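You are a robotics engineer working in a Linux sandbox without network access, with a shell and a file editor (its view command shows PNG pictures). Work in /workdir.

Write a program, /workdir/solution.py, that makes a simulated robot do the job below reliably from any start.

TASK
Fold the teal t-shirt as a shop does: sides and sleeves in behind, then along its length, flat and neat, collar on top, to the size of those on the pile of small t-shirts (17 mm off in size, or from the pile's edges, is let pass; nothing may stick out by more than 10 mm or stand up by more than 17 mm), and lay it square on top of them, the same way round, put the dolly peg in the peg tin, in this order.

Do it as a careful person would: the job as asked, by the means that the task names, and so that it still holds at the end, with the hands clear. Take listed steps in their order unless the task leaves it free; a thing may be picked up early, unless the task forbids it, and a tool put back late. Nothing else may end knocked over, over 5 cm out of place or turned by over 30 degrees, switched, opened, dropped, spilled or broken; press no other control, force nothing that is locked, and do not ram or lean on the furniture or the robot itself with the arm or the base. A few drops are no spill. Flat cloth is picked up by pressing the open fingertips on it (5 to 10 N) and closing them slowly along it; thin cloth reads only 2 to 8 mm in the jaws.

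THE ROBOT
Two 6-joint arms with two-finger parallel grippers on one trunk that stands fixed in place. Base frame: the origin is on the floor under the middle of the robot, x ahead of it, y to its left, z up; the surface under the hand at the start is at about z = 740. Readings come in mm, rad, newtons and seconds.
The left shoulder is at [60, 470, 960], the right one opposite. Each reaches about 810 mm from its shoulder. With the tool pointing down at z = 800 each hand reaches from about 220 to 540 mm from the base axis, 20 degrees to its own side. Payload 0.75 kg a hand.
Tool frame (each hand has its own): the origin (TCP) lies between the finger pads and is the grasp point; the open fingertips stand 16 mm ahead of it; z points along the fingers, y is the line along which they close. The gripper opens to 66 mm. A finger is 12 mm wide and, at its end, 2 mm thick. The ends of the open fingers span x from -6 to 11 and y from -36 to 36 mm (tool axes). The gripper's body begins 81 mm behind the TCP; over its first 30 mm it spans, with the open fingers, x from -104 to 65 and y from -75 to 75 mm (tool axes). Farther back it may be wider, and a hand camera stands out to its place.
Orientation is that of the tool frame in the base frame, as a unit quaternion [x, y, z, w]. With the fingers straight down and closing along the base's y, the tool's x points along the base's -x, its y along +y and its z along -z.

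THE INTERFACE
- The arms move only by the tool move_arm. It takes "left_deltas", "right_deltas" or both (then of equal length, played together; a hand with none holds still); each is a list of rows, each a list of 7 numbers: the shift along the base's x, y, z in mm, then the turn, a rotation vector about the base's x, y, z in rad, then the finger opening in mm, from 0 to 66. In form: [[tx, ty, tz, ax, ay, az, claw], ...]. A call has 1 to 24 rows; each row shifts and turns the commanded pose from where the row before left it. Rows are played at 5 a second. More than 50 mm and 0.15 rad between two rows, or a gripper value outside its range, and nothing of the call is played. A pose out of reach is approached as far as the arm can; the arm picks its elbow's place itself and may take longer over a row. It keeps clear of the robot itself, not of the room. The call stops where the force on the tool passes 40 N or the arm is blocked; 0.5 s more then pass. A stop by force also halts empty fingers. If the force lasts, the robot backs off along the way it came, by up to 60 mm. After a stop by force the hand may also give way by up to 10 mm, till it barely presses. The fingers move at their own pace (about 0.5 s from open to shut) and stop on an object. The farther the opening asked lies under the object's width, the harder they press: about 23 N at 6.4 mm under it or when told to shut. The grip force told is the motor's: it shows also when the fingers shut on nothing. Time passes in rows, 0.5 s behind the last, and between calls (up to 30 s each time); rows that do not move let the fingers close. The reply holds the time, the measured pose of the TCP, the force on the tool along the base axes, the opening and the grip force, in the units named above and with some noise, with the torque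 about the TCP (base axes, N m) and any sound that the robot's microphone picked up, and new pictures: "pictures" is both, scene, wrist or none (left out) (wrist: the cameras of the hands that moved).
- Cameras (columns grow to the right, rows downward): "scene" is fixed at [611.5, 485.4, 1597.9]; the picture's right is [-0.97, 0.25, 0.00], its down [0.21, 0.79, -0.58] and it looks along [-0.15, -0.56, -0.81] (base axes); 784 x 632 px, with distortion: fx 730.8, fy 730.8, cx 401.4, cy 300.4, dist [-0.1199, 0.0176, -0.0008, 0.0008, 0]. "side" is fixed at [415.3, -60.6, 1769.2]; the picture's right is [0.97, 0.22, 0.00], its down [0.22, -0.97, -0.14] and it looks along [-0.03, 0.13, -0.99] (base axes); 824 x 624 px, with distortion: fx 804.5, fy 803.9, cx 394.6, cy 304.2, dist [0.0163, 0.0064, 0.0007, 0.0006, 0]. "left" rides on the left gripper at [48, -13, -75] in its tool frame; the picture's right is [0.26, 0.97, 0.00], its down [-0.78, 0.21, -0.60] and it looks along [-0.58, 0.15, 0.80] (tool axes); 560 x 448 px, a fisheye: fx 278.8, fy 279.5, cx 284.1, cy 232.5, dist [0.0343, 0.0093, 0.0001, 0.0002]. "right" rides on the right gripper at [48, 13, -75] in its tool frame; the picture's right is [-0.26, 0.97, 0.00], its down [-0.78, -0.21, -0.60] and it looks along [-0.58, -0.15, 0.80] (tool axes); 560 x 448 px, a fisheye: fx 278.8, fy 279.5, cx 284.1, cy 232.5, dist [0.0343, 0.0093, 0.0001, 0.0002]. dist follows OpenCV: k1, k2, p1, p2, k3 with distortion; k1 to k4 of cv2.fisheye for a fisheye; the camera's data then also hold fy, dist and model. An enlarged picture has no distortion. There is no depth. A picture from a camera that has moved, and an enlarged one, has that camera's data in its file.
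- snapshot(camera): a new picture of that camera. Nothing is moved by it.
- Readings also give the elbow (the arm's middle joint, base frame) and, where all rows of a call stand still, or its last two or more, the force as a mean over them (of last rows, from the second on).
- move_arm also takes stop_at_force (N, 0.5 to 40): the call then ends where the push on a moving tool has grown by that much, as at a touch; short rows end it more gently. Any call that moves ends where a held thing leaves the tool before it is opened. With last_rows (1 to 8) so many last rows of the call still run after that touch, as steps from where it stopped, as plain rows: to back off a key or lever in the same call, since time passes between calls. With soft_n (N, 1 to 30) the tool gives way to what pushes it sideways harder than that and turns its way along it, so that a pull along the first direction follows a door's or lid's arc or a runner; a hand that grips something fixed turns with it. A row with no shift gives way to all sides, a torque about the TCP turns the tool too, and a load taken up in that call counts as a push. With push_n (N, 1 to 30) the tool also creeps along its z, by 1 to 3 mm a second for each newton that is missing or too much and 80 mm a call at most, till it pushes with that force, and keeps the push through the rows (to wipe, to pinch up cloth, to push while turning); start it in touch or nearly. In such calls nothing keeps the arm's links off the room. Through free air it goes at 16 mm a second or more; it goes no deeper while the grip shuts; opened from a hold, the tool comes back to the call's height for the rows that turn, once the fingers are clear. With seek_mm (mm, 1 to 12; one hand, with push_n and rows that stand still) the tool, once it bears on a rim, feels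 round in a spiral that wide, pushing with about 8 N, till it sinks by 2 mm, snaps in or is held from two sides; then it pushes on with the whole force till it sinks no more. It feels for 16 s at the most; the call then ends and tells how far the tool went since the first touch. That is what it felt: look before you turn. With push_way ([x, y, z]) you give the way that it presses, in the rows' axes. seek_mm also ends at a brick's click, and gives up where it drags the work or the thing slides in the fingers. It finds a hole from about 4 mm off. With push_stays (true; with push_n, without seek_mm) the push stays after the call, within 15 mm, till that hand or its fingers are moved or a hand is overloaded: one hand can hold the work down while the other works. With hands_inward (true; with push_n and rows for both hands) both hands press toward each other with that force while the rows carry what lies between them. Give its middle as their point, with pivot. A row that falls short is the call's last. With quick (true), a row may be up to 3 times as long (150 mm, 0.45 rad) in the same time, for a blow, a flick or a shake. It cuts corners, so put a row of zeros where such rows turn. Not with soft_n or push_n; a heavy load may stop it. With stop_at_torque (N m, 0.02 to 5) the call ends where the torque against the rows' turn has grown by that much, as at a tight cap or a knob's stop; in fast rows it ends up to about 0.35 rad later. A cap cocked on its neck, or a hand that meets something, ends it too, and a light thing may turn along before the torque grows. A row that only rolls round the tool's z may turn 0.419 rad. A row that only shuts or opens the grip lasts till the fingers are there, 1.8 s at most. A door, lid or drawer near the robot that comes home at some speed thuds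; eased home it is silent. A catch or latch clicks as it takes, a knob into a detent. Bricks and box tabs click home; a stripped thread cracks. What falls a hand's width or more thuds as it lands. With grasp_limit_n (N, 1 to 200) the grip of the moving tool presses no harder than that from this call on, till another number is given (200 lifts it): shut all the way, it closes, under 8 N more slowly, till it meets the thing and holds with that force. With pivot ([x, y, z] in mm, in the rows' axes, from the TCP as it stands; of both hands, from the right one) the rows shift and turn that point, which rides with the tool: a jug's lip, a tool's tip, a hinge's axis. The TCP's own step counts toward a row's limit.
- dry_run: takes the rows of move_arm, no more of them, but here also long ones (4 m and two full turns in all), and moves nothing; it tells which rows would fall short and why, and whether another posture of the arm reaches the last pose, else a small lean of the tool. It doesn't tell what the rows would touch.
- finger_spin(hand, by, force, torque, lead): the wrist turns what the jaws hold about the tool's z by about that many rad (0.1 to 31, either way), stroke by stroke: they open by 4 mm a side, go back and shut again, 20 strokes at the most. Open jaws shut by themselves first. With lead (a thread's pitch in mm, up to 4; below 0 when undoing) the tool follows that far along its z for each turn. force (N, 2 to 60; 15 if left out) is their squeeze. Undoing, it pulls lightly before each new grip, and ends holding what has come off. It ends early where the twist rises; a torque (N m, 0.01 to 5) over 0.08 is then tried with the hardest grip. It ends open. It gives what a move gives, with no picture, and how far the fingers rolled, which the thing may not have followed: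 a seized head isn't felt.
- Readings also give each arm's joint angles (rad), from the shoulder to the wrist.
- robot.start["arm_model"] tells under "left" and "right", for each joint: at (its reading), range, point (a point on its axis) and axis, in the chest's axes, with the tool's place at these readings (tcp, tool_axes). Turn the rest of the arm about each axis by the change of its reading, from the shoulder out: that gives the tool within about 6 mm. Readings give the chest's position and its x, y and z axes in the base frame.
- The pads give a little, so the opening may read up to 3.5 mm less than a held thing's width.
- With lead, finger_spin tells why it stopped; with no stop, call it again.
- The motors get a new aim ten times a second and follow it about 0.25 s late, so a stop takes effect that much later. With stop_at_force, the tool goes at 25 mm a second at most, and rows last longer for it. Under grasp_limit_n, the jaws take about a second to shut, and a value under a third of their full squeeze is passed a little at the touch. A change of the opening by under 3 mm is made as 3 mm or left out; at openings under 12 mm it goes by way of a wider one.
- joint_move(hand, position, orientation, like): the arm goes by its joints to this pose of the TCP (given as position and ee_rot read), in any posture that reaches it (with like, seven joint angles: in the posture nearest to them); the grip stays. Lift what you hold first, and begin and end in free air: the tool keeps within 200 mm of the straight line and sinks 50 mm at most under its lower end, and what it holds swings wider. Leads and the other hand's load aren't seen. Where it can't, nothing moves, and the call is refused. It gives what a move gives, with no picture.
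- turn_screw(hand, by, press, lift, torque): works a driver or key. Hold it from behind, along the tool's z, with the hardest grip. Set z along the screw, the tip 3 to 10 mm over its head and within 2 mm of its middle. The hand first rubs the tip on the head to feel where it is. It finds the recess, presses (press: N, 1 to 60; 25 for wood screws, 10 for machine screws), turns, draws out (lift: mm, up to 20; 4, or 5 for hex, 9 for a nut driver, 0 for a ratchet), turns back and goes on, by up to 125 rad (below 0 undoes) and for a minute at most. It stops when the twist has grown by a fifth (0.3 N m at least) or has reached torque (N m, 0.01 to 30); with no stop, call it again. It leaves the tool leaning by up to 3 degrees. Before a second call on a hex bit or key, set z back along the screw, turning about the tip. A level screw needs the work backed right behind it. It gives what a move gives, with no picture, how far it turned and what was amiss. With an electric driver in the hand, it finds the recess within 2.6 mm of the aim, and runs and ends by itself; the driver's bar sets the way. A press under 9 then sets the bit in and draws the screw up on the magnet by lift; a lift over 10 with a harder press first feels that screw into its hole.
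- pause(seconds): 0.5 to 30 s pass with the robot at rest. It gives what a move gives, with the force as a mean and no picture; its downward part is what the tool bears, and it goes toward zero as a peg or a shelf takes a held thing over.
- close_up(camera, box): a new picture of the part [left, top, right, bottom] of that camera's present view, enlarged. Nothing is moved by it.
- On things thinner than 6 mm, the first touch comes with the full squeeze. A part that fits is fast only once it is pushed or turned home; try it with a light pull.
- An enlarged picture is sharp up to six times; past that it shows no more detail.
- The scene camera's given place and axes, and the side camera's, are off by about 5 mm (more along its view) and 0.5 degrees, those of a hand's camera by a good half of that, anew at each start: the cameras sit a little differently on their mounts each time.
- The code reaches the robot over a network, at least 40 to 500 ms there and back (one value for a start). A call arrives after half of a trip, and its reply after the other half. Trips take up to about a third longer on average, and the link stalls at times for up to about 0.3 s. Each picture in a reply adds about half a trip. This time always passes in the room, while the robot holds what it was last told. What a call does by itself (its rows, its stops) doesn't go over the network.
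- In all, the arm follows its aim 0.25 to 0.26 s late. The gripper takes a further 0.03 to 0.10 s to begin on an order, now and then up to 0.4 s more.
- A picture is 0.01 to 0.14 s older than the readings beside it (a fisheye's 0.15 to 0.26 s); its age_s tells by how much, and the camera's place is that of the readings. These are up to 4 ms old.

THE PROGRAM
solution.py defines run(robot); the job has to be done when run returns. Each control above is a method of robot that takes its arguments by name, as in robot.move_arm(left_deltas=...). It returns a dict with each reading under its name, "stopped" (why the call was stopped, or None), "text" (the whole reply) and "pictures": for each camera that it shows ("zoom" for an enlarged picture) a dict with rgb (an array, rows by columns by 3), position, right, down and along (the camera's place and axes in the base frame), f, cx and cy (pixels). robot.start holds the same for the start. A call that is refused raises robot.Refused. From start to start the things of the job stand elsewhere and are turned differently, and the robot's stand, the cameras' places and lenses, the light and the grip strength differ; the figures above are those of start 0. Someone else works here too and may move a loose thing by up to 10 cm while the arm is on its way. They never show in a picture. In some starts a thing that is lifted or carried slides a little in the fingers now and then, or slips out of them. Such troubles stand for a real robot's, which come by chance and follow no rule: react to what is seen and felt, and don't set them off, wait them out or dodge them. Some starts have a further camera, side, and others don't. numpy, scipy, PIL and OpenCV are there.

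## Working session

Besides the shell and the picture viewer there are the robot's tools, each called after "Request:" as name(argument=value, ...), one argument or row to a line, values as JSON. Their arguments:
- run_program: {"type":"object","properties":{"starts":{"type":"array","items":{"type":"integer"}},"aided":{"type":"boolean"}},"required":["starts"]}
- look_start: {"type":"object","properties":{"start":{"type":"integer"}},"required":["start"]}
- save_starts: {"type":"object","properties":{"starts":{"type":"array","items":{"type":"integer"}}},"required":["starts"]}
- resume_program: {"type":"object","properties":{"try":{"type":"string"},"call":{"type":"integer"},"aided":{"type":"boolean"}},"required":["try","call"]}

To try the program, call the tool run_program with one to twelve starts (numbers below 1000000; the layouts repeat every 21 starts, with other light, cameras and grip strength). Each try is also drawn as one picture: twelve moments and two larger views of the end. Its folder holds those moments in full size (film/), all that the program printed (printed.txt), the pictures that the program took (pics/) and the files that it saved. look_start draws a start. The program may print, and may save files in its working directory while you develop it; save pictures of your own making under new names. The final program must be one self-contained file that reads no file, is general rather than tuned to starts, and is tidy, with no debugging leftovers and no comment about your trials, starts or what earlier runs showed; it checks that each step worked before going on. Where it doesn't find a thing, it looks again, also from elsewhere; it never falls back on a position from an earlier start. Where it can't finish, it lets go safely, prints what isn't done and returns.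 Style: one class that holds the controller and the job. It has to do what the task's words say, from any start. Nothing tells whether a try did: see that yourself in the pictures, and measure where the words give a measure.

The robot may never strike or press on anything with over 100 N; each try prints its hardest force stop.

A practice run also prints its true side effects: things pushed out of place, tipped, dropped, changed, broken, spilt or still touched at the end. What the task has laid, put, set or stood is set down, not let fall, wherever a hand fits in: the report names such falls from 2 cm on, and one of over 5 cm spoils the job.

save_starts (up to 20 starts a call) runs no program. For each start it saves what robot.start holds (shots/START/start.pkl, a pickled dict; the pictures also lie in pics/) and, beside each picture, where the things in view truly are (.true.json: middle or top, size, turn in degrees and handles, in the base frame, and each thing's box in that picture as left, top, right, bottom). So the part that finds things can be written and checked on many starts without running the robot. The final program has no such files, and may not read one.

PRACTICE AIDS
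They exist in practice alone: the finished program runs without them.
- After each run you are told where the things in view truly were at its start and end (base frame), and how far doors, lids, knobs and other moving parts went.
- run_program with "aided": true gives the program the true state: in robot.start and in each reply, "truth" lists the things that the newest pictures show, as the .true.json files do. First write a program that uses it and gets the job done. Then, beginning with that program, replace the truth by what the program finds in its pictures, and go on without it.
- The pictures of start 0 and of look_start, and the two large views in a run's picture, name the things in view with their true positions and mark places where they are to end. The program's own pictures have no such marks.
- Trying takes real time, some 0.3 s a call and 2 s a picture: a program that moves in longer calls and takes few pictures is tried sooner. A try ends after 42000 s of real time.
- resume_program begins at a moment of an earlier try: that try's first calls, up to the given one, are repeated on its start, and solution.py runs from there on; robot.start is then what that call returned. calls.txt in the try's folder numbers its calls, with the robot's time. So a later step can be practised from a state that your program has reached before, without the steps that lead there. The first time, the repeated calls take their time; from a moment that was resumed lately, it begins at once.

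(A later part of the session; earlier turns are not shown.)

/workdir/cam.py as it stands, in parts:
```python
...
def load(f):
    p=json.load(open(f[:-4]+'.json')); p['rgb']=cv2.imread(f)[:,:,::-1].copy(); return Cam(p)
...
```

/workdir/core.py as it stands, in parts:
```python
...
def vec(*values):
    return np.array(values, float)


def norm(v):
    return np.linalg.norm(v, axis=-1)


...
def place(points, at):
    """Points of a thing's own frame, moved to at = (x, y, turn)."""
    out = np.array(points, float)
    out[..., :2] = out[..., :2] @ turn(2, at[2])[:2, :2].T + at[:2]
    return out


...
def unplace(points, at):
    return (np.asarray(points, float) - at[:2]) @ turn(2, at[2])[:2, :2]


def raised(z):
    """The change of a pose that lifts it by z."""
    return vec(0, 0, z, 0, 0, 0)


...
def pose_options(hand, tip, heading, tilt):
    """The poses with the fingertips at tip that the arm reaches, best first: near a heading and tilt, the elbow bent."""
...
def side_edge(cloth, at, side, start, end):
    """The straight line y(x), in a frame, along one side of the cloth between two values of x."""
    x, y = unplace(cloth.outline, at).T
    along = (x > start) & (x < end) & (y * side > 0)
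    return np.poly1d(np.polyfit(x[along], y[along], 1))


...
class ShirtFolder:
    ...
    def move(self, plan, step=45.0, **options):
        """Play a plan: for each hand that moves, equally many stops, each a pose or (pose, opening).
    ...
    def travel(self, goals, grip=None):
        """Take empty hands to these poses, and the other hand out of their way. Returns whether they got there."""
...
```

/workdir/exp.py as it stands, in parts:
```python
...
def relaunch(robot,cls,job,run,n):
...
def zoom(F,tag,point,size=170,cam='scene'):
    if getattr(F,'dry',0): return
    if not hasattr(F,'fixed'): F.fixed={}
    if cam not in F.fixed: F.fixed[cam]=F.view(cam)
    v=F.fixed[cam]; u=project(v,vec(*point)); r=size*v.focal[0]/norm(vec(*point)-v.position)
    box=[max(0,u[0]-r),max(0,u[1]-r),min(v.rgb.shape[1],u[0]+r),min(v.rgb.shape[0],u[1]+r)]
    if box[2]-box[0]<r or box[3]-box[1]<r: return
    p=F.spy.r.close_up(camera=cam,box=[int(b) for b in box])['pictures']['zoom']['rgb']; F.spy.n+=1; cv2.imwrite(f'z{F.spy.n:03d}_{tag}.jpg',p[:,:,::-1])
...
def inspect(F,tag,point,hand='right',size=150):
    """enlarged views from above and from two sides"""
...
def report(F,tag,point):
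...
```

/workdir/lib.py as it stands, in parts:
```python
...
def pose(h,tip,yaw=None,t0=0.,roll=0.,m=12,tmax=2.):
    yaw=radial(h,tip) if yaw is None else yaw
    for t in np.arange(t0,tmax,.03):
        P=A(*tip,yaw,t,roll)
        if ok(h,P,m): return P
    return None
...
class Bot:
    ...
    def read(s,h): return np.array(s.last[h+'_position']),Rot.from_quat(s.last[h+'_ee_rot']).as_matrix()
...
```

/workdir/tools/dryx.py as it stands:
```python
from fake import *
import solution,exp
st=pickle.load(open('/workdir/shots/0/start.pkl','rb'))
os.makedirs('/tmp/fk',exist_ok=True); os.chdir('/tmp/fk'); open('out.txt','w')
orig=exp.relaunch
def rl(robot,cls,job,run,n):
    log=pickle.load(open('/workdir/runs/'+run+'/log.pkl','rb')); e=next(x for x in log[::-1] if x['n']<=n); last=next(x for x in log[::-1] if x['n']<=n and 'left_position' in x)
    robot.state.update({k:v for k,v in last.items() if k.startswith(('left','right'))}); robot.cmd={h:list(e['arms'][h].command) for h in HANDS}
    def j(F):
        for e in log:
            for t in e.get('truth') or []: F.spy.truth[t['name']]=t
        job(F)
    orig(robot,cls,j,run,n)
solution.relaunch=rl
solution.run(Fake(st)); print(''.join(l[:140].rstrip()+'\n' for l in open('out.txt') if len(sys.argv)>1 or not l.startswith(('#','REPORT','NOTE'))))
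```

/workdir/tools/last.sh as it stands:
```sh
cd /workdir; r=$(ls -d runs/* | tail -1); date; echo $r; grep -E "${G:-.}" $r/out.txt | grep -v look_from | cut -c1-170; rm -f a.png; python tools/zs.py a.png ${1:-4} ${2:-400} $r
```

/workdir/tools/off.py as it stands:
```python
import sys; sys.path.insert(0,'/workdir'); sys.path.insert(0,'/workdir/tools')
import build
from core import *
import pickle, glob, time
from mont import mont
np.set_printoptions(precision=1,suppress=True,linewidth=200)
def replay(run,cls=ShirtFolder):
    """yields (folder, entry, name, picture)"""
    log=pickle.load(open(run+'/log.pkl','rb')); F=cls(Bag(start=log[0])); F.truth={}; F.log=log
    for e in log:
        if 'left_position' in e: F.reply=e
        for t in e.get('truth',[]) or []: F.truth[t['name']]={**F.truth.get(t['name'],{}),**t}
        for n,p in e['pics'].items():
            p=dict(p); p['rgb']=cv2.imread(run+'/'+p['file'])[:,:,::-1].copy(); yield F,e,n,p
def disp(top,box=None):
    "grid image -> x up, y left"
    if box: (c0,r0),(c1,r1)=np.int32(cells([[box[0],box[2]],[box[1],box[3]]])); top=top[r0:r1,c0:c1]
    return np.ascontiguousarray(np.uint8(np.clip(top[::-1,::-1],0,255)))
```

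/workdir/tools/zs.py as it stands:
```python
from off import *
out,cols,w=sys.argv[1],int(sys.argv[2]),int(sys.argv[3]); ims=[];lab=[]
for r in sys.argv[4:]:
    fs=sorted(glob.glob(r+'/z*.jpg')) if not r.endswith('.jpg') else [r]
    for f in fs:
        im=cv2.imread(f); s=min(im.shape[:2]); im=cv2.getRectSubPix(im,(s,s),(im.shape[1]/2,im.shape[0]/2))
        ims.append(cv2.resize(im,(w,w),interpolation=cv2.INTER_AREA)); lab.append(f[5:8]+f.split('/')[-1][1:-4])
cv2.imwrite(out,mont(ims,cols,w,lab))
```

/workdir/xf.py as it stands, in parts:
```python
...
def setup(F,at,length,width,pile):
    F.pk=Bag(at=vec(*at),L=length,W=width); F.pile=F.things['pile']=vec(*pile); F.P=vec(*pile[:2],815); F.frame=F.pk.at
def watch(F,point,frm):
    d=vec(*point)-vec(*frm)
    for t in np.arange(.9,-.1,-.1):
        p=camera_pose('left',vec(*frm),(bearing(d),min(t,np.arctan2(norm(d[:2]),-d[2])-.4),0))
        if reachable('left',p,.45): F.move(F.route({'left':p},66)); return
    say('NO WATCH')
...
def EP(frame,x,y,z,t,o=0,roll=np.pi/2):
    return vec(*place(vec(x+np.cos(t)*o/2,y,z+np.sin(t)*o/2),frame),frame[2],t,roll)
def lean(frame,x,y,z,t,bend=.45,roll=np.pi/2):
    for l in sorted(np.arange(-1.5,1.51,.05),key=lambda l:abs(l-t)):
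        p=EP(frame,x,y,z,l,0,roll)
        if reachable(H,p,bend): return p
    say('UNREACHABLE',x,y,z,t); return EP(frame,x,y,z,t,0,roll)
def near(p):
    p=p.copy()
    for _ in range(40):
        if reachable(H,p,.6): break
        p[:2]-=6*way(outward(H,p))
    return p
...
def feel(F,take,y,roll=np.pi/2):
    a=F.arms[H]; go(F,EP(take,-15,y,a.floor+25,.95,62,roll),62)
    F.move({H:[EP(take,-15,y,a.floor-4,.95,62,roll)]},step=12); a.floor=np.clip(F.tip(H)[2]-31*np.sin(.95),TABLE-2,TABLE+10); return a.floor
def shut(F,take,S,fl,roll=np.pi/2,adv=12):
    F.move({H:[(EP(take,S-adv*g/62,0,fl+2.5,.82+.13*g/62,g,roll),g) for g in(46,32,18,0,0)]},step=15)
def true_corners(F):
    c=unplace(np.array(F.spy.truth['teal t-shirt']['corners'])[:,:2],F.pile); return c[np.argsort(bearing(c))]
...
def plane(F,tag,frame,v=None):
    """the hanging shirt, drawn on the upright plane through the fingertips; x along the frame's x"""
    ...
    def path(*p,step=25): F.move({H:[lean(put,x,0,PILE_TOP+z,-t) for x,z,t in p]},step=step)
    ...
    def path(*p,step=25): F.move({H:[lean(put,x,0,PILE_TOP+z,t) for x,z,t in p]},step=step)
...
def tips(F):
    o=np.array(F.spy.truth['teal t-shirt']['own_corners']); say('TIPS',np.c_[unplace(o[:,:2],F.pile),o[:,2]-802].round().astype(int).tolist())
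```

View /workdir/a.png

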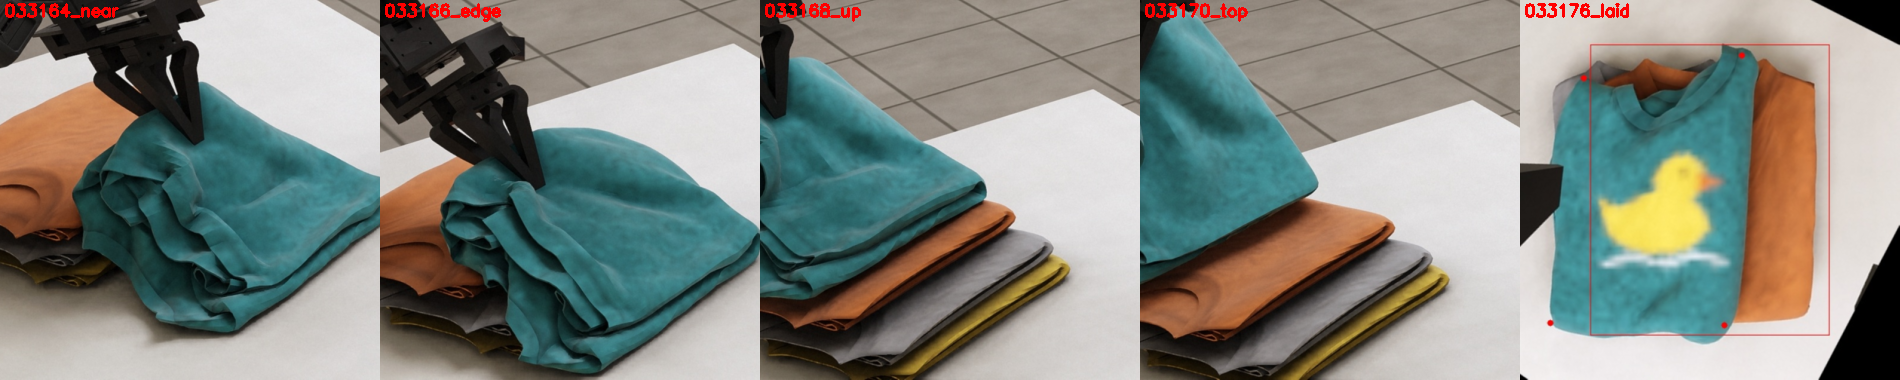

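```bash
cd /workdir && cat >> xf.py <<'EOF'
def pick(F,S,al,look=True):
    k=F.pk; take=vec(*place(vec(al,-k.W/2),k.at),k.at[2]+np.pi/2)
    y0=75+al; fl=feel(F,take,y0)
    if look: watch(F,(430,-90,900),(430,280,930))
    F.move({H:[EP(take,x,y,fl+z,.95,62) for x,y,z in((-15,y0,3),(6,y0,1.5),(S-8,0,2))]},step=14)
    shut(F,take,S,fl,adv=8)
    F.move({H:[near(EP(take,S+x,0,fl+z,t)) for x,z,t in((4,22,.45),(18,50,.1),(45,85,0),(80,135,0),(60,270,0))]},step=35); zoom(F,'hang',F.tip(H)-vec(0,0,80),180)
    if look: plane(F,'hang',k.at[2])
def fly(F,al,*p,step=25):
    """y, h, tilt, yaw in the pile's frame"""
    F.move({H:[lean(vec(*place(vec(al,y),F.pile),F.pile[2]+np.pi/2+w),0,0,PILE_TOP+h,-t) for y,h,t,w in p]},step=step)
def leave(F,al,e,S):
    put=vec(*place(vec(al,0),F.pile),F.pile[2]+np.pi/2)
    F.move({H:[(None,24),lean(put,e+S+16,0,PILE_TOP+24,-1.25,.3),lean(put,e+S+20,0,PILE_TOP+100,-1.25,.3)]},step=25)
EOF
cat > solution.py <<'EOF'
import sys; sys.path.insert(0,'/workdir')
from xf import *
def job(F):
    setup(F,(484.6,-20.4,np.radians(2.6)),227,181,(518,-666,np.radians(21)))
    S,al,w=48,12,.22; e=86-S
    pick(F,S,al)
    fly(F,al,(170,212,.2,0),step=48)
    fly(F,al,(-60,205,.3,w),(-100,177,.3,w),(-115,155,.3,w),step=35); zoom(F,'swept',F.P+vec(0,0,50),170)
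    fly(F,al,(-100,118,.6,w),(-50,88,1.05,w/2),(5,50,1.25,0),(e,10,1.25,0))
    leave(F,al,e,S)
    report(F,'laid',F.P); tips(F)
def run(robot): relaunch(robot,X,job,'029_start89',156)
EOF
python tools/dryx.py | cut -c1-150
```

```text
TIPS [[80, 46, 16], [95, -68, 7], [102, 31, 10], [26, 60, 16]]
```

Request:
resume_program(
  try="029_start89",
  call=156,
  aided=true,
)

```text
start 89: the program ran to its end; ended at 350 s after 20 calls; force stops 0; side effects: none; picture: runs/034_start89/film.png
truly, at the start (base frame, mm): teal t-shirt middle [335.0, -170.0, 766.0], its own corners (two of the hem, then the upper outer ends) [[351.0, -182.0, 741.0], [334.0, -117.0, 741.0], [324.0, -76.0, 745.0], [378.0, -260.0, 741.0]], the middle of its top edge [368.0, -60.0, 741.0], 24% lying open; dolly peg middle [325.0, 33.0, 747.0], turned 161.0 degrees; peg tin top [470.0, 115.0, 744.0], turned -88.0 degrees; peg tin middle [470.0, 115.0, 765.0], turned -88.0 degrees
truly, at the end (base frame, mm): teal t-shirt middle [512.0, -668.0, 818.0], its own corners (two of the hem, then the upper outer ends) [[563.0, -613.0, 806.0], [616.0, -670.0, 806.0], [544.0, -591.0, 803.0], [523.0, -604.0, 826.0]], the middle of its top edge [607.0, -638.0, 806.0], 24% lying open; dolly peg middle [518.0, 361.0, 747.0], turned 89.0 degrees; folded orange t-shirt middle [517.0, -660.0, 792.0], turned -71.0 degrees; folded grey t-shirt middle [528.0, -662.0, 771.0], turned -69.0 degrees; folded yellow t-shirt middle [521.0, -662.0, 750.0], turned -70.0 degrees
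```

```bash
cd /workdir && G='^[A-Z]|!!' sh tools/last.sh 4 420
```

```text
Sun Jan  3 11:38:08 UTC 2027
runs/034_start89
NOTE hang com-tip [-16.  -1. -75.] neck-tip [ 79. -24. -62.] gap 8.4
REPORT laid com [-7. -6.] neck [92. -8.] [[-95, -87], [101, -97], [86, 68], [-108, 57]] z 16.0 43.0 slab [517.0, -660.0] -71.0
TIPS [[61, 33, 4], [90, -39, 4], [51, 61, 1], [27, 56, 24]]
```

View /workdir/a.png

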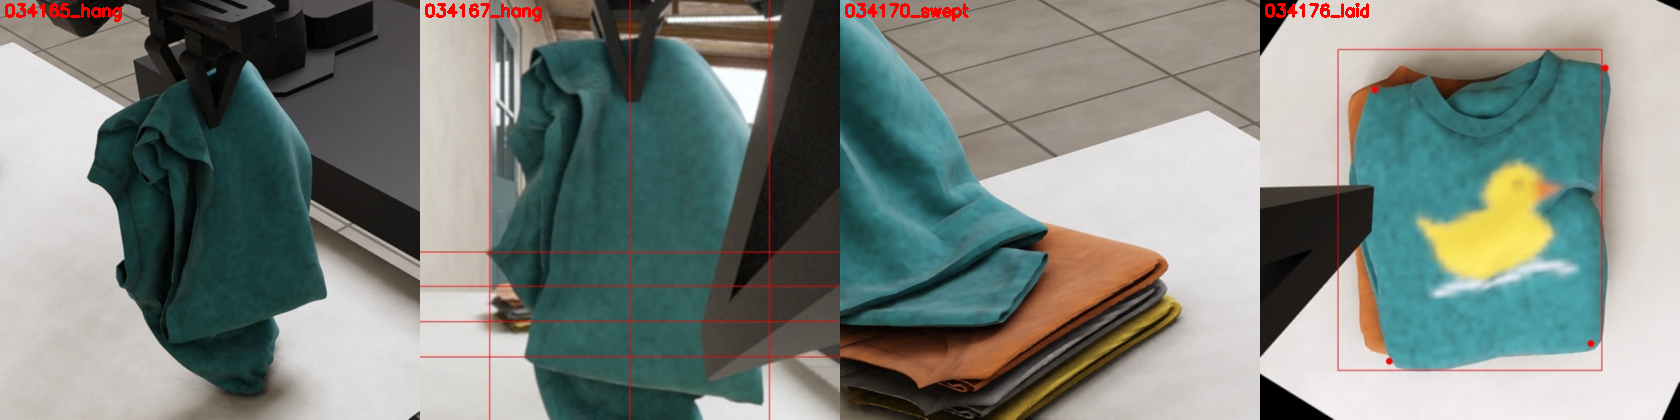

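```bash
cd /workdir && cat >> xf.py <<'EOF'
def leave(F,al,e,S,h=13,o=36,side=-45):
    put=vec(*place(vec(al,0),F.pile),F.pile[2]+np.pi/2); t=-F.arms[H].pose[4]; d=(o-8)/2
    def at(b,z,y): return lean(put,e+b-d*np.cos(t),-y,PILE_TOP+h+z+d*np.sin(t),-t,.3)
    F.move({H:[(at(0,0,0),o),at(S+16,12,side),at(S+22,90,side)]},step=22)
def nudge(F,*strokes,opening=44,z=3):
    for frm,to in strokes:
        a,b=(next(pose_options(H,vec(*place(vec(*p),F.pile),PILE_TOP+z),F.pile[2]-np.pi/2,.1)).pose for p in(frm,to))
        F.travel({H:a+raised(50)},opening); F.move({H:[a,b,b+raised(60)]},step=14)
EOF
cat > solution.py <<'EOF'
import sys; sys.path.insert(0,'/workdir')
from xf import *
def job(F):
    setup(F,(484.6,-20.4,np.radians(2.6)),227,181,(518,-666,np.radians(21)))
    S,al,w=56,12,.22; e=90-S
    pick(F,S,al,False)
    fly(F,al,(170,204,.2,0),step=48)
    fly(F,al,(-60,197,.3,w),(-100,169,.3,w),(-115,147,.3,w),step=35)
    fly(F,al,(-100,112,.6,w),(-50,84,1.05,w/3),(3,48,1.25,-.05),(e,13,1.25,-.05))
    leave(F,al,e,S)
    report(F,'laid',F.P); tips(F)
    nudge(F,((58,32),(62,52)),((-68,28),(-70,52)))
    report(F,'nudged',F.P); inspect(F,'end',F.P)
def run(robot): relaunch(robot,X,job,'029_start89',156)
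EOF
python tools/dryx.py | cut -c1-150 | grep -v JOINT
```

```text
TIPS [[80, 46, 16], [95, -68, 7], [102, 31, 10], [26, 60, 16]]
```

Request:
resume_program(
  try="029_start89",
  call=156,
  aided=true,
)

```text
start 89: the program ran to its end; ended at 387 s after 32 calls; force stops 0; side effects: none; picture: runs/035_start89/film.png
truly, at the start (base frame, mm): teal t-shirt middle [335.0, -170.0, 766.0], its own corners (two of the hem, then the upper outer ends) [[351.0, -182.0, 741.0], [334.0, -117.0, 741.0], [324.0, -76.0, 745.0], [378.0, -260.0, 741.0]], the middle of its top edge [368.0, -60.0, 741.0], 24% lying open; dolly peg middle [325.0, 33.0, 747.0], turned 161.0 degrees; peg tin top [470.0, 115.0, 744.0], turned -88.0 degrees; peg tin middle [470.0, 115.0, 765.0], turned -88.0 degrees
truly, at the end (base frame, mm): teal t-shirt middle [513.0, -660.0, 817.0], its own corners (two of the hem, then the upper outer ends) [[587.0, -629.0, 808.0], [592.0, -654.0, 808.0], [501.0, -588.0, 803.0], [547.0, -606.0, 821.0]], the middle of its top edge [619.0, -645.0, 805.0], 24% lying open; dolly peg middle [518.0, 361.0, 747.0], turned 89.0 degrees; peg tin top [740.0, 321.0, 744.0], turned -90.0 degrees; folded orange t-shirt middle [518.0, -666.0, 792.0], turned -69.0 degrees; folded grey t-shirt middle [529.0, -666.0, 771.0], turned -68.0 degrees; folded yellow t-shirt middle [521.0, -662.0, 750.0], turned -70.0 degrees
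```

```bash
cd /workdir && G='^[A-Z]|!!' sh tools/last.sh 5 380
```

```text
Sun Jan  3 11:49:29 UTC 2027
runs/035_start89
REPORT laid com [-3.  1.] neck [101. -26.] [[-92, -75], [107, -89], [93, 44], [-79, 89]] z 17.0 52.0 slab [518.0, -666.0] -69.0
TIPS [[73, 8, 3], [74, -16, 5], [12, 79, 3], [46, 41, 27]]
REPORT nudged com [-3.  7.] neck [102. -17.] [[-98, -64], [109, -82], [100, 51], [-79, 102]] z 15.0 47.0 slab [518.0, -666.0] -69.0
    !! ["right hand out of reach, approached as far as the arm can: row 14 (row 14: the arm can't take that pose from this posture; short by 11.0 mm and 0.122 rad)"]
```

View /workdir/a.png

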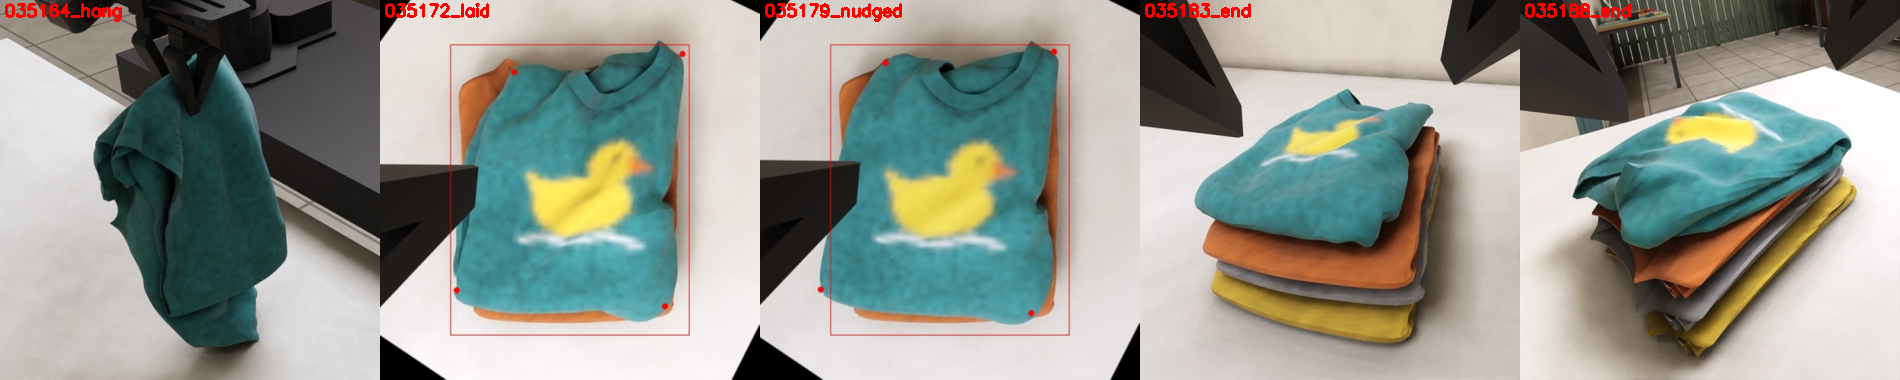

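```bash
cd /workdir && cat > solution.py <<'EOF'
import sys; sys.path.insert(0,'/workdir')
from xf import *
def job(F):
    setup(F,(484.6,-20.4,np.radians(2.6)),227,181,(518,-666,np.radians(21)))
    S,al,w=34,6,.22; e=84-S
    pick(F,S,al,True)
    fly(F,al,(170,260-S,.2,0),step=48)
    fly(F,al,(-60,253-S,.3,w),(-104,227-S,.3,w),(-119,205-S,.3,w),step=35)
    fly(F,al,(-104,166-S,.6,w),(-45,135-S,1.05,w/3),(25,58,1.25,-.03),(e+18,15,1.25,-.03),(e,13,1.25,-.03))
    leave(F,al,e,S,side=-5)
    report(F,'laid',F.P); tips(F)
def run(robot): relaunch(robot,X,job,'029_start89',156)
EOF
python tools/dryx.py | cut -c1-150 | grep -v JOINT
```

```text
TIPS [[80, 46, 16], [95, -68, 7], [102, 31, 10], [26, 60, 16]]
```

Request:
resume_program(
  try="029_start89",
  call=156,
  aided=true,
)

```text
start 89: the program ran to its end; ended at 349 s after 19 calls; force stops 0; side effects: none; picture: runs/036_start89/film.png
truly, at the start (base frame, mm): teal t-shirt middle [335.0, -170.0, 766.0], its own corners (two of the hem, then the upper outer ends) [[351.0, -182.0, 741.0], [334.0, -117.0, 741.0], [324.0, -76.0, 745.0], [378.0, -260.0, 741.0]], the middle of its top edge [368.0, -60.0, 741.0], 24% lying open; dolly peg middle [325.0, 33.0, 747.0], turned 161.0 degrees; peg tin top [470.0, 115.0, 744.0], turned -88.0 degrees; peg tin middle [470.0, 115.0, 765.0], turned -88.0 degrees
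truly, at the end (base frame, mm): teal t-shirt middle [504.0, -668.0, 819.0], its own corners (two of the hem, then the upper outer ends) [[574.0, -599.0, 812.0], [607.0, -699.0, 804.0], [536.0, -612.0, 803.0], [521.0, -602.0, 821.0]], the middle of its top edge [603.0, -650.0, 805.0], 25% lying open; dolly peg middle [518.0, 361.0, 747.0], turned 89.0 degrees; folded orange t-shirt middle [518.0, -666.0, 792.0], turned -69.0 degrees; folded grey t-shirt middle [529.0, -667.0, 771.0], turned -68.0 degrees; folded yellow t-shirt middle [521.0, -662.0, 750.0], turned -70.0 degrees
```

```bash
cd /workdir && G='^[A-Z]|!!' sh tools/last.sh 3 440
```

```text
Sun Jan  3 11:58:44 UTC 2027
runs/036_start89
NOTE hang com-tip [-14.  -2. -84.] neck-tip [ 79. -22. -76.] gap 7.6
REPORT laid com [-14.   3.] neck [ 85. -16.] [[-104, -67], [71, -99], [90, 67], [-106, 83]] z 17.0 51.0 slab [518.0, -666.0] -69.0
TIPS [[76, 42, 10], [71, -63, 2], [36, 44, 1], [26, 59, 19]]
```

View /workdir/a.png

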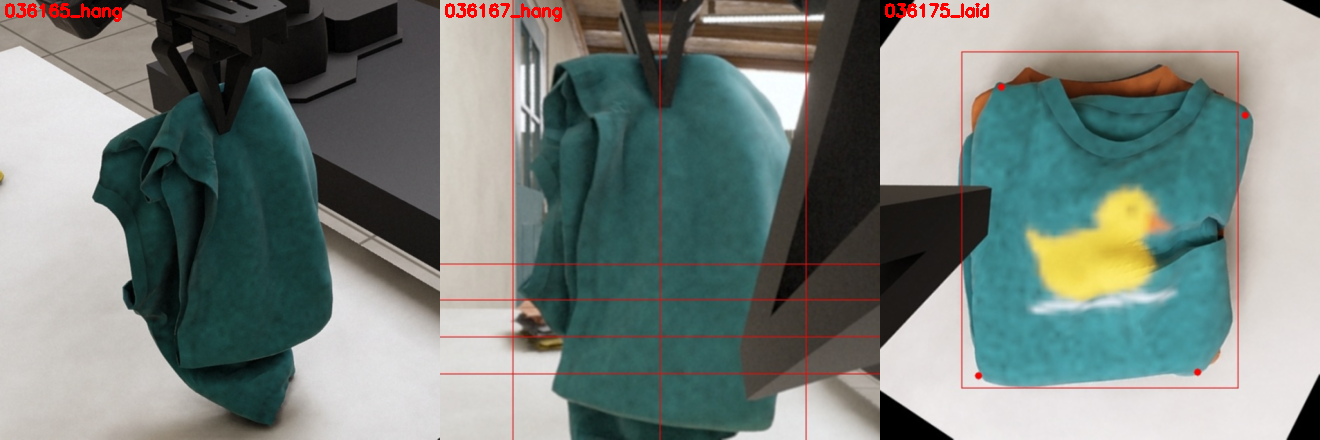

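```bash
cd /workdir && cat >> xf.py <<'EOF'
def tow(F,S,al):
    k=F.pk; take=vec(*place(vec(al,-k.W/2),k.at),k.at[2]+np.pi/2); put=vec(*place(vec(al,0),F.pile),F.pile[2]+np.pi/2)
    y0=75+al; fl=feel(F,take,y0)
    F.move({H:[EP(take,x,y,fl+z,.95,62) for x,y,z in((-15,y0,3),(6,y0,1.5),(S-8,0,2))]},step=14)
    shut(F,take,S,fl,adv=8)
    F.move({H:[lean(take,S+x,0,fl+z,t) for x,z,t in((0,25,.7),(-20,50,.6))]+[lean(put,220,0,TABLE+60,.55),lean(put,130,0,TABLE+88,.35)]},step=45)
def tidy(F,n=2):
    want=np.array([(-103,-80),(92,-86),(92,84),(-103,80)])
    for _ in range(n):
        c=true_corners(F); i=norm(c-want).argmax(); d=want[i]-c[i]; p=np.clip(c[i]-26*np.sign(want[i]),(-80,-66),(72,66))
        if norm(d)<12: break
        say('NUDGE',p,d); nudge(F,(p,p+d*1.5),opening=24); report(F,'nudged',F.P)
EOF
cat > solution.py <<'EOF'
import sys; sys.path.insert(0,'/workdir')
from xf import *
def job(F):
    setup(F,(484.6,-20.4,np.radians(2.6)),227,181,(518,-666,np.radians(21)))
    S,al=38,8; e=86-S; L=152
    tow(F,S,al)
    fly(F,al,(75,50,-.35,0),(35,L-8,-.25,0),(-20,L-6,-.2,0),step=40); zoom(F,'up',F.P+vec(0,30,50),170)
    fly(F,al,(-135,L-6,-.15,0),step=30); zoom(F,'top',F.P+vec(0,0,50),170)
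    fly(F,al,(-90,L-1,.2,0),(-40,L-16,.7,0),(5,100,1.05,0),(36,52,1.25,0),(e,13,1.25,0))
    leave(F,al,e,S,side=-5)
    report(F,'laid',F.P); tips(F); tidy(F,1)
def run(robot): relaunch(robot,X,job,'029_start89',156)
EOF
python tools/dryx.py | cut -c1-150 
```

```text
TIPS [[80, 46, 16], [95, -68, 7], [102, 31, 10], [26, 60, 16]]
NUDGE [ 72. -66.] [-15.3  19.5]
```

Request:
resume_program(
  try="029_start89",
  call=156,
  aided=true,
)

```text
start 89: the program ran to its end; ended at 359 s after 22 calls; force stops 0; side effects: none; picture: runs/037_start89/film.png
truly, at the start (base frame, mm): teal t-shirt middle [335.0, -170.0, 766.0], its own corners (two of the hem, then the upper outer ends) [[351.0, -182.0, 741.0], [334.0, -117.0, 741.0], [324.0, -76.0, 745.0], [378.0, -260.0, 741.0]], the middle of its top edge [368.0, -60.0, 741.0], 24% lying open; dolly peg middle [325.0, 33.0, 747.0], turned 161.0 degrees; peg tin top [470.0, 115.0, 744.0], turned -88.0 degrees; peg tin middle [470.0, 115.0, 765.0], turned -88.0 degrees
truly, at the end (base frame, mm): teal t-shirt middle [523.0, -671.0, 810.0], its own corners (two of the hem, then the upper outer ends) [[553.0, -593.0, 804.0], [647.0, -718.0, 797.0], [598.0, -752.0, 747.0], [514.0, -592.0, 822.0]], the middle of its top edge [572.0, -617.0, 806.0], 31% lying open; dolly peg middle [518.0, 361.0, 747.0], turned 89.0 degrees; peg tin top [740.0, 321.0, 744.0], turned -90.0 degrees; folded orange t-shirt middle [517.0, -661.0, 792.0], turned -70.0 degrees; folded grey t-shirt middle [528.0, -662.0, 771.0], turned -69.0 degrees; folded yellow t-shirt middle [521.0, -662.0, 750.0], turned -70.0 degrees
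```

```bash
cd /workdir && G='^[A-Z]|!!' sh tools/last.sh 4 440
```

```text
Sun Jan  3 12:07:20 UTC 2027
runs/037_start89
REPORT laid com [ -6. -29.] neck [ 60. -24.] [[-85, -119], [86, -139], [88, 51], [-96, 67]] z 4.0 42.0 slab [517.0, -661.0] -70.0
TIPS [[55, 36, 2], [83, -109, -33], [8, -101, -61], [30, 52, 21]]
NUDGE [ 58.2 -66. ] [ 7.8 49.1]
REPORT nudged com [  2. -11.] neck [67. 23.] [[-55, -119], [121, -93], [81, 90], [-103, 64]] z 8.0 52.0 slab [517.0, -661.0] -70.0
```

View /workdir/a.png

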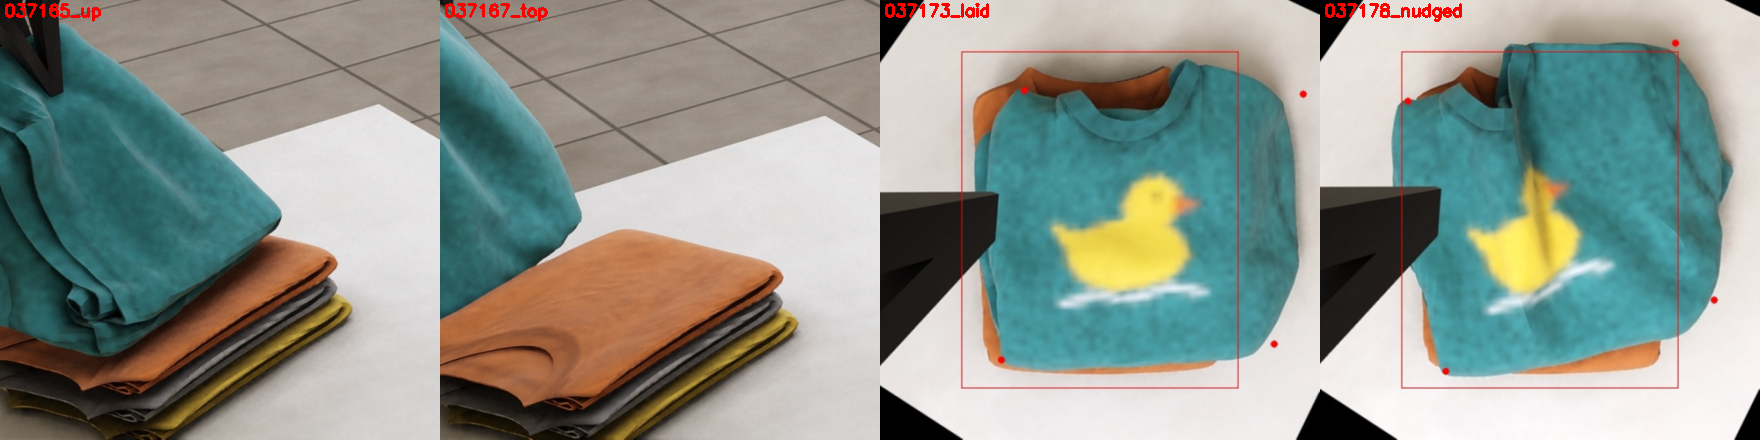

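```bash
cd /workdir && cat > solution.py <<'EOF'
import sys; sys.path.insert(0,'/workdir')
from xf import *
def job(F):
    setup(F,(484.6,-20.4,np.radians(2.6)),227,181,(518,-666,np.radians(21)))
    S,al=38,8; e=86-S; L=150
    tow(F,S,al)
    fly(F,al,(75,50,-.35,0),(35,L-6,-.25,0),(-20,L-4,-.2,0),step=40)
    fly(F,al,(-94,L-2,-.05,.05),step=30); zoom(F,'top',F.P+vec(0,0,50),170)
    fly(F,al,(-65,L-2,.3,.05),(-25,L-20,.7,0),(20,92,1.05,0),(52,48,1.25,0),(e+12,15,1.25,0),(e,13,1.25,0))
    leave(F,al,e,S,side=-5)
    report(F,'laid',F.P); tips(F); inspect(F,'end',F.P)
def run(robot): relaunch(robot,X,job,'029_start89',156)
EOF
python tools/dryx.py | cut -c1-150 | grep -v JOINT
```

```text
TIPS [[80, 46, 16], [95, -68, 7], [102, 31, 10], [26, 60, 16]]
```

Request:
resume_program(
  try="029_start89",
  call=156,
  aided=true,
)

```text
start 89: the program ran to its end; ended at 366 s after 25 calls; force stops 0; side effects: none; picture: runs/038_start89/film.png
truly, at the start (base frame, mm): teal t-shirt middle [335.0, -170.0, 766.0], its own corners (two of the hem, then the upper outer ends) [[351.0, -182.0, 741.0], [334.0, -117.0, 741.0], [324.0, -76.0, 745.0], [378.0, -260.0, 741.0]], the middle of its top edge [368.0, -60.0, 741.0], 24% lying open; dolly peg middle [325.0, 33.0, 747.0], turned 161.0 degrees; peg tin top [470.0, 115.0, 744.0], turned -88.0 degrees; peg tin middle [470.0, 115.0, 765.0], turned -88.0 degrees
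truly, at the end (base frame, mm): teal t-shirt middle [508.0, -663.0, 823.0], its own corners (two of the hem, then the upper outer ends) [[576.0, -599.0, 812.0], [603.0, -671.0, 828.0], [544.0, -706.0, 822.0], [525.0, -601.0, 820.0]], the middle of its top edge [607.0, -640.0, 806.0], 22% lying open; dolly peg middle [518.0, 361.0, 747.0], turned 89.0 degrees; peg tin top [740.0, 321.0, 744.0], turned -90.0 degrees; folded orange t-shirt middle [518.0, -661.0, 792.0], turned -70.0 degrees; folded grey t-shirt middle [528.0, -662.0, 771.0], turned -69.0 degrees; folded yellow t-shirt middle [521.0, -662.0, 750.0], turned -70.0 degrees
```

```bash
cd /workdir && G='^[A-Z]' sh tools/last.sh 4 440
```

```text
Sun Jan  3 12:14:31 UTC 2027
runs/038_start89
REPORT laid com [-10.   2.] neck [ 91. -11.] [[-103, -66], [109, -63], [92, 68], [-107, 79]] z 21.0 53.0 slab [518.0, -661.0] -70.0
TIPS [[78, 42, 10], [78, -35, 26], [10, -47, 20], [30, 58, 18]]
```

View /workdir/a.png

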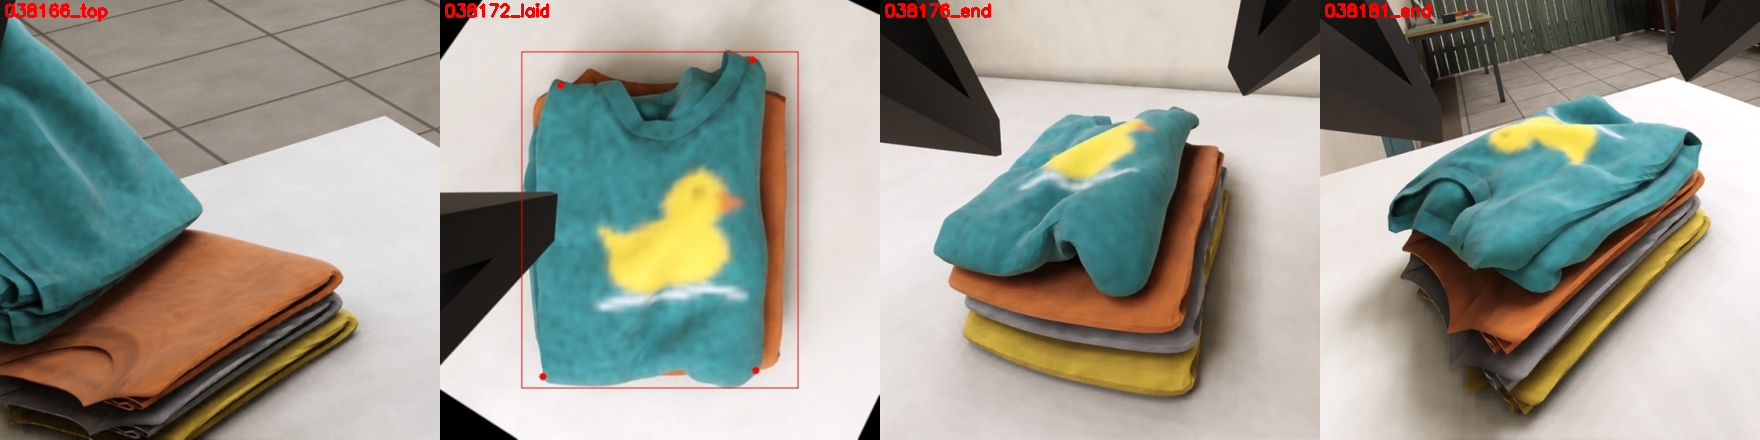

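```bash
cd /workdir && cat > solution.py <<'EOF'
import sys; sys.path.insert(0,'/workdir')
from xf import *
def fly2(F,*p,step=25):
    F.move({H:[lean(vec(*place(vec(x,y),F.pile),F.pile[2]+np.pi/2+w),0,0,PILE_TOP+h,-t) for x,y,h,t,w in p]},step=step)
def job(F):
    setup(F,(484.6,-20.4,np.radians(2.6)),227,181,(518,-666,np.radians(21)))
    S,al,w=36,14,.15; e=85-S
    pick(F,S,al,False)
    fly2(F,(al+40,170,240-S,.2,0),step=48)
    fly2(F,(al+14,-60,228-S,.2,w),(al+2,-122,208-S,.2,w),step=35); zoom(F,'swept',F.P+vec(0,0,50),170)
    fly2(F,(al,-104,166-S,.4,w),(al,-45,135-S,.9,w/3),(al,20,58,1.2,-.04),(al,e+10,15,1.25,-.06),(al,e,13,1.25,-.06))
    leave(F,al,e,S,side=-8)
    report(F,'laid',F.P); tips(F); tidy(F,2)
def run(robot): relaunch(robot,X,job,'029_start89',156)
EOF
python tools/dryx.py | cut -c1-150 | grep -v JOINT
```

```text
TIPS [[80, 46, 16], [95, -68, 7], [102, 31, 10], [26, 60, 16]]
NUDGE [ 72. -66.] [-15.3  19.5]
NUDGE [ 72. -66.] [-15.3  19.5]
```

Request:
resume_program(
  try="029_start89",
  call=156,
  aided=true,
)

```text
start 89: the program ran to its end; ended at 374 s after 27 calls; force stops 0; side effects: none; picture: runs/039_start89/film.png
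truly, at the start (base frame, mm): teal t-shirt middle [335.0, -170.0, 766.0], its own corners (two of the hem, then the upper outer ends) [[351.0, -182.0, 741.0], [334.0, -117.0, 741.0], [324.0, -76.0, 745.0], [378.0, -260.0, 741.0]], the middle of its top edge [368.0, -60.0, 741.0], 24% lying open; dolly peg middle [325.0, 33.0, 747.0], turned 161.0 degrees; peg tin top [470.0, 115.0, 744.0], turned -88.0 degrees; peg tin middle [470.0, 115.0, 765.0], turned -88.0 degrees
truly, at the end (base frame, mm): teal t-shirt middle [513.0, -665.0, 817.0], its own corners (two of the hem, then the upper outer ends) [[574.0, -602.0, 817.0], [623.0, -673.0, 807.0], [566.0, -591.0, 807.0], [521.0, -606.0, 820.0]], the middle of its top edge [610.0, -640.0, 808.0], 24% lying open; dolly peg middle [518.0, 361.0, 747.0], turned 89.0 degrees; peg tin top [740.0, 321.0, 744.0], turned -90.0 degrees; folded orange t-shirt middle [518.0, -666.0, 792.0], turned -69.0 degrees; folded grey t-shirt middle [529.0, -666.0, 771.0], turned -68.0 degrees; folded yellow t-shirt middle [521.0, -662.0, 750.0], turned -70.0 degrees
```

```bash
cd /workdir && G='^[A-Z]' sh tools/last.sh 5 380
```

```text
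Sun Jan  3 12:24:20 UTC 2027
runs/039_start89
REPORT laid com [-4.  5.] neck [ 94. -12.] [[-99, -62], [96, -90], [91, 69], [-106, 75]] z 17.0 49.0 slab [518.0, -666.0] -69.0
TIPS [[77, 37, 16], [96, -45, 5], [75, 54, 5], [27, 56, 19]]
NUDGE [-72.7 -35.7] [ -4.3 -18.3]
REPORT nudged com [-6. -5.] neck [ 94. -10.] [[-98, -80], [109, -81], [81, 72], [-116, 54]] z 15.0 42.0 slab [518.0, -666.0] -69.0
NUDGE [-80.   28.3] [13.3 25.7]
REPORT nudged com [-4.  3.] neck [95. -9.] [[-101, -64], [100, -89], [87, 71], [-107, 78]] z 15.0 44.0 slab [518.0, -666.0] -69.0
```

View /workdir/a.png

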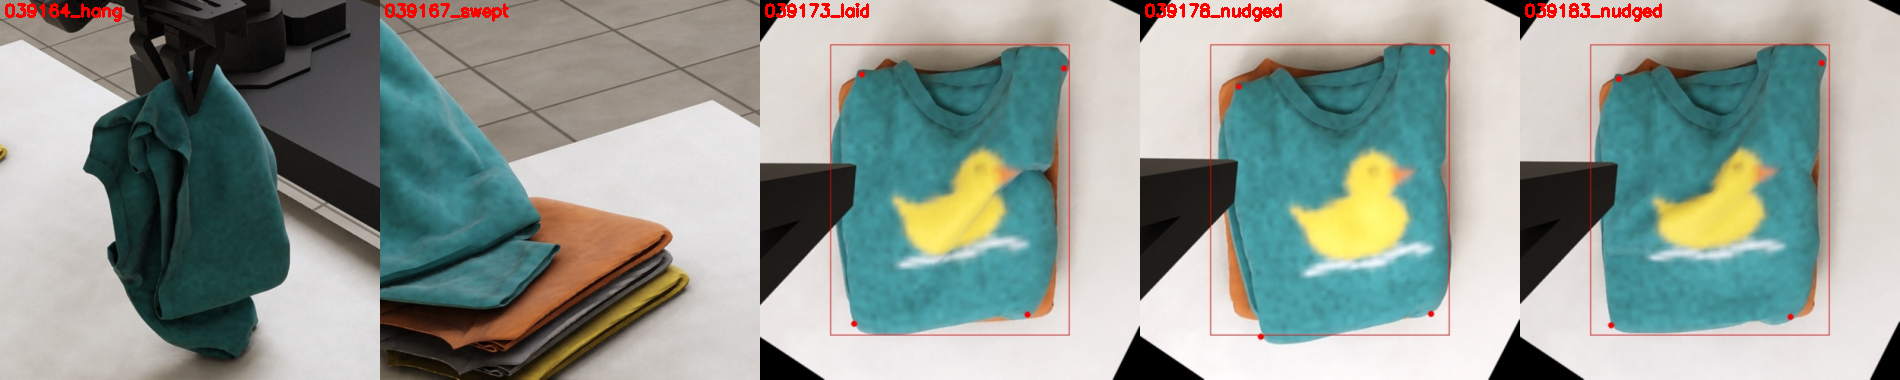

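```bash
cd /workdir && cat > tools/neck.py <<'EOF'
from off import *
import re
def neck(cloth, at):
    x, y = unplace(cloth.outline, at).T
    def top(across): return x[abs(y - across) < 4].max(initial=-1e3)
    return max(np.arange(-45, 46), key=lambda m: top(m - 50) + top(m + 50))
for r in sys.argv[1:]:
    L=open(r+'/out.txt').read().split('\n'); out=[]
    ks=[i for i,l in enumerate(L) if l.startswith('   SIDES')]
    if len(ks)<2: continue
    idx=[max(i for i in range(ks[0]-1) if L[i].startswith('FIT')),ks[0]-1,ks[-1]-1]
    for j,i in enumerate(idx):
        m=re.match(r'FIT \[\s*(\S+)\s+(\S+)\s*\] (\S+)',L[i]); at=vec(float(m[1]),float(m[2]),np.radians(float(m[3])))
        n=int(re.search(r'n=(\d+)',next(x for x in L[i::-1] if x.startswith('== ')))[1]); c=pickle.load(open(f'{r}/m{n:03d}.pkl','rb'))
        if j==2: at=old
        old=at
        o=f"neck {neck(c,at):3d} true {unplace(c.truth['neck'][:2],at)[1]:3.0f}"
        if j==1: o+=f" L {side_edge(c,at,1,30,380)(vec(30,380)).round()} Rhem {side_edge(c,at,-1,30,180)(30).round()}"
        if j==2: o+=f" L {side_edge(c,at,1,30,380)(vec(30,380)).round()} R {side_edge(c,at,-1,30,380)(vec(30,380)).round()}"
        out.append(o)
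    print(r[-2:],' | '.join(out))
EOF
python tools/neck.py runs/029_*; cat tools/dry.py; cat build.py; cat tools/ed.py
```

```text
85 neck   4 true  17 | neck   3 true  12 L [87. 89.] Rhem -144.0 | neck  -3 true   6 L [70. 83.] R [ -92. -104.]
86 neck   9 true  12 | neck   3 true   4 L [88. 84.] Rhem -139.0 | neck  -4 true  -0 L [74. 77.] R [-118. -112.]
87 neck  10 true   4 | neck  -2 true  -7 L [88. 90.] Rhem -142.0 | neck  -2 true  -6 L [55. 93.] R [-112.  -92.]
88 neck   4 true   2 | neck   4 true   2 L [90. 83.] Rhem -139.0 | neck  -6 true  -5 L [79. 76.] R [-110. -101.]
89 neck  12 true  10 | neck  -1 true   1 L [86. 91.] Rhem -150.0 | neck  -3 true  -1 L [67. 86.] R [-103.  -95.]
90 neck   5 true   9 | neck  15 true  15 L [82. 88.] Rhem -141.0 | neck   0 true   1 L [63. 71.] R [-116. -106.]
91 neck  -2 true   8 | neck   0 true   3 L [89. 88.] Rhem -143.0 | neck  -9 true  -2 L [69. 76.] R [-105.  -96.]
92 neck   4 true   4 | neck  11 true  10 L [92. 75.] Rhem -139.0 | neck  -8 true -10 L [77. 58.] R [-109. -109.]
94 neck   1 true   9 | neck   2 true   0 L [87. 89.] Rhem -146.0 | neck  -1 true  -1 L [72. 88.] R [-103. -108.]
95 neck  -2 true   3 | neck  -2 true   5 L [90. 84.] Rhem -139.0 | neck  -8 true  -2 L [73. 77.] R [-109. -108.]
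96 neck  -6 true   1 | neck  -6 true   1 L [86. 88.] Rhem -128.0 | neck -15 true  -7 L [70. 81.] R [-110. -107.]
98 neck   6 true   2 | neck   4 true   1 L [84. 91.] Rhem -148.0 | neck  -6 true -10 L [67. 80.] R [-111. -100.]
from fake import *
import solution
L=pickle.load(open('layouts.pkl','rb')); st=pickle.load(open('shots/0/start.pkl','rb'))
def cloth_of(poly):
    m=draw(poly); return Bag(mask=m,area=m.sum()*4,centre=GRID[m].mean(0),outline=outline(m),depth=depth_in(m),duck=np.zeros((0,2)),hidden=0,views=[])
ks=[int(a) for a in sys.argv[1:]] or list(L)
os.makedirs('/tmp/fk',exist_ok=True); os.chdir('/tmp/fk'); open('out.txt','w')
class Y(solution.X):
    dry=1
    def survey(s): s.room=s.L.room; s.things=dict(s.L.things); s.cloth=s.w=s.L.cloth; s.w.depth=depth_in(s.w.mask)
    def locate(s,n,h=None): s.look_at(h or s.nearer_hand(s.things[n]),vec(*s.things[n][:2],TABLE),230); return s.things[n]
    def view(s,n,p=None): return None
    def edge_shift(s,v,b): return vec(0,0)
    def look_at_shirt(s,*a): s.look_from({h:s.own(h,ACROSS) for h in HANDS}); s.cloth=s.w; return s.w
    def look_at_pile(s): return s.locate('pile','right')
    def look_on_pile(s):
        c=cloth_of(place(FOLDED*1.03,s.things['pile'])); c.duck=np.zeros((900,2)); s.cloth=c; return c
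    def gap(s,h): return 12 if s.name=='peg' and s.arms[h].grip==0 else super().gap(h)
    name=None
    def carry(s,n,g,r=0):
        s.name=n; ok=super().carry(n,g,r); s.name=None; s.inn=r>0; return ok
    inn=False
    def peg_in_tin(s): return s.inn
    def pull_taut(s): return max(150,norm(s.tip('left')-s.tip('right'))/2+5)
    def rec(s,n,ok,w=None):
        s.line.append(f"{n}{'' if ok else ' FAIL'}@{s.robot.r.t:.0f}")
        if w is not None: s.w=cloth_of(w)
        return ok
    def drag(s,h,b,g): return s.rec('drag',super().drag(h,b,g),s.w.outline+(g-b.point)*.9)
    def lay(s,b,e,f,t):
        s.k+=1; ok=super().lay(b,e,f,t)
        return s.rec('lay',ok,place(SHIRT*vec(1,.97),s.bench+(vec(70,10,.35) if s.k==1 else vec(4,5,.02))))
    def pull_sleeves(s,at): return s.rec('pull',super().pull_sleeves(at),place(SHIRT*vec(1,1.01),at))
    def fold_side(s,at,h,*a): return s.rec('side',super().fold_side(at,h,*a),place(HALF_DONE if h=='left' else STRIP,at))
    def fold_hem(s,f): return s.rec('hem',super().fold_hem(f),place(FOLDED*1.03+vec(320,0),f.at))
    def slide(s,at,g): return s.rec('slide',super().slide(at,g),place(FOLDED*1.03,g))
    def stack(s,*a): ok=super().stack(*a); return s.rec(f"stack{s.arms['right'].pose[4]:.2f}",ok)
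for k in ks:
    def job(F):
        F.L=L[k]; F.line=[]; F.k=0; t=time.time(); dev.say('LAYOUT',k)
        try: solution.job(F)
        finally: print(k,f'{time.time()-t:.0f}s',' '.join(F.line),'end',round(F.robot.r.t),flush=True)
    dev.launch(Fake(st),Y,job)
import glob
open('/workdir/core.py','w').write(''.join(open(f).read() for f in sorted(glob.glob('/workdir/src/*.py'))))
def sub(f,a,b):
    s=open(f).read(); assert a in s,(f,a[:80]); open(f,'w').write(s.replace(a,b))
def between(f,a,b,new):
    s=open(f).read(); i=s.index(a); j=s.index(b,i) if b else len(s); open(f,'w').write(s[:i]+new+s[j:])
G='/workdir/src/a_geometry.py'; V='/workdir/src/b_vision.py'; S='/workdir/src/b_wshirt.py'; C='/workdir/src/c_control.py'; D='/workdir/src/d_things.py'; E='/workdir/src/e_cloth.py'; F='/workdir/src/f_fold.py'
```

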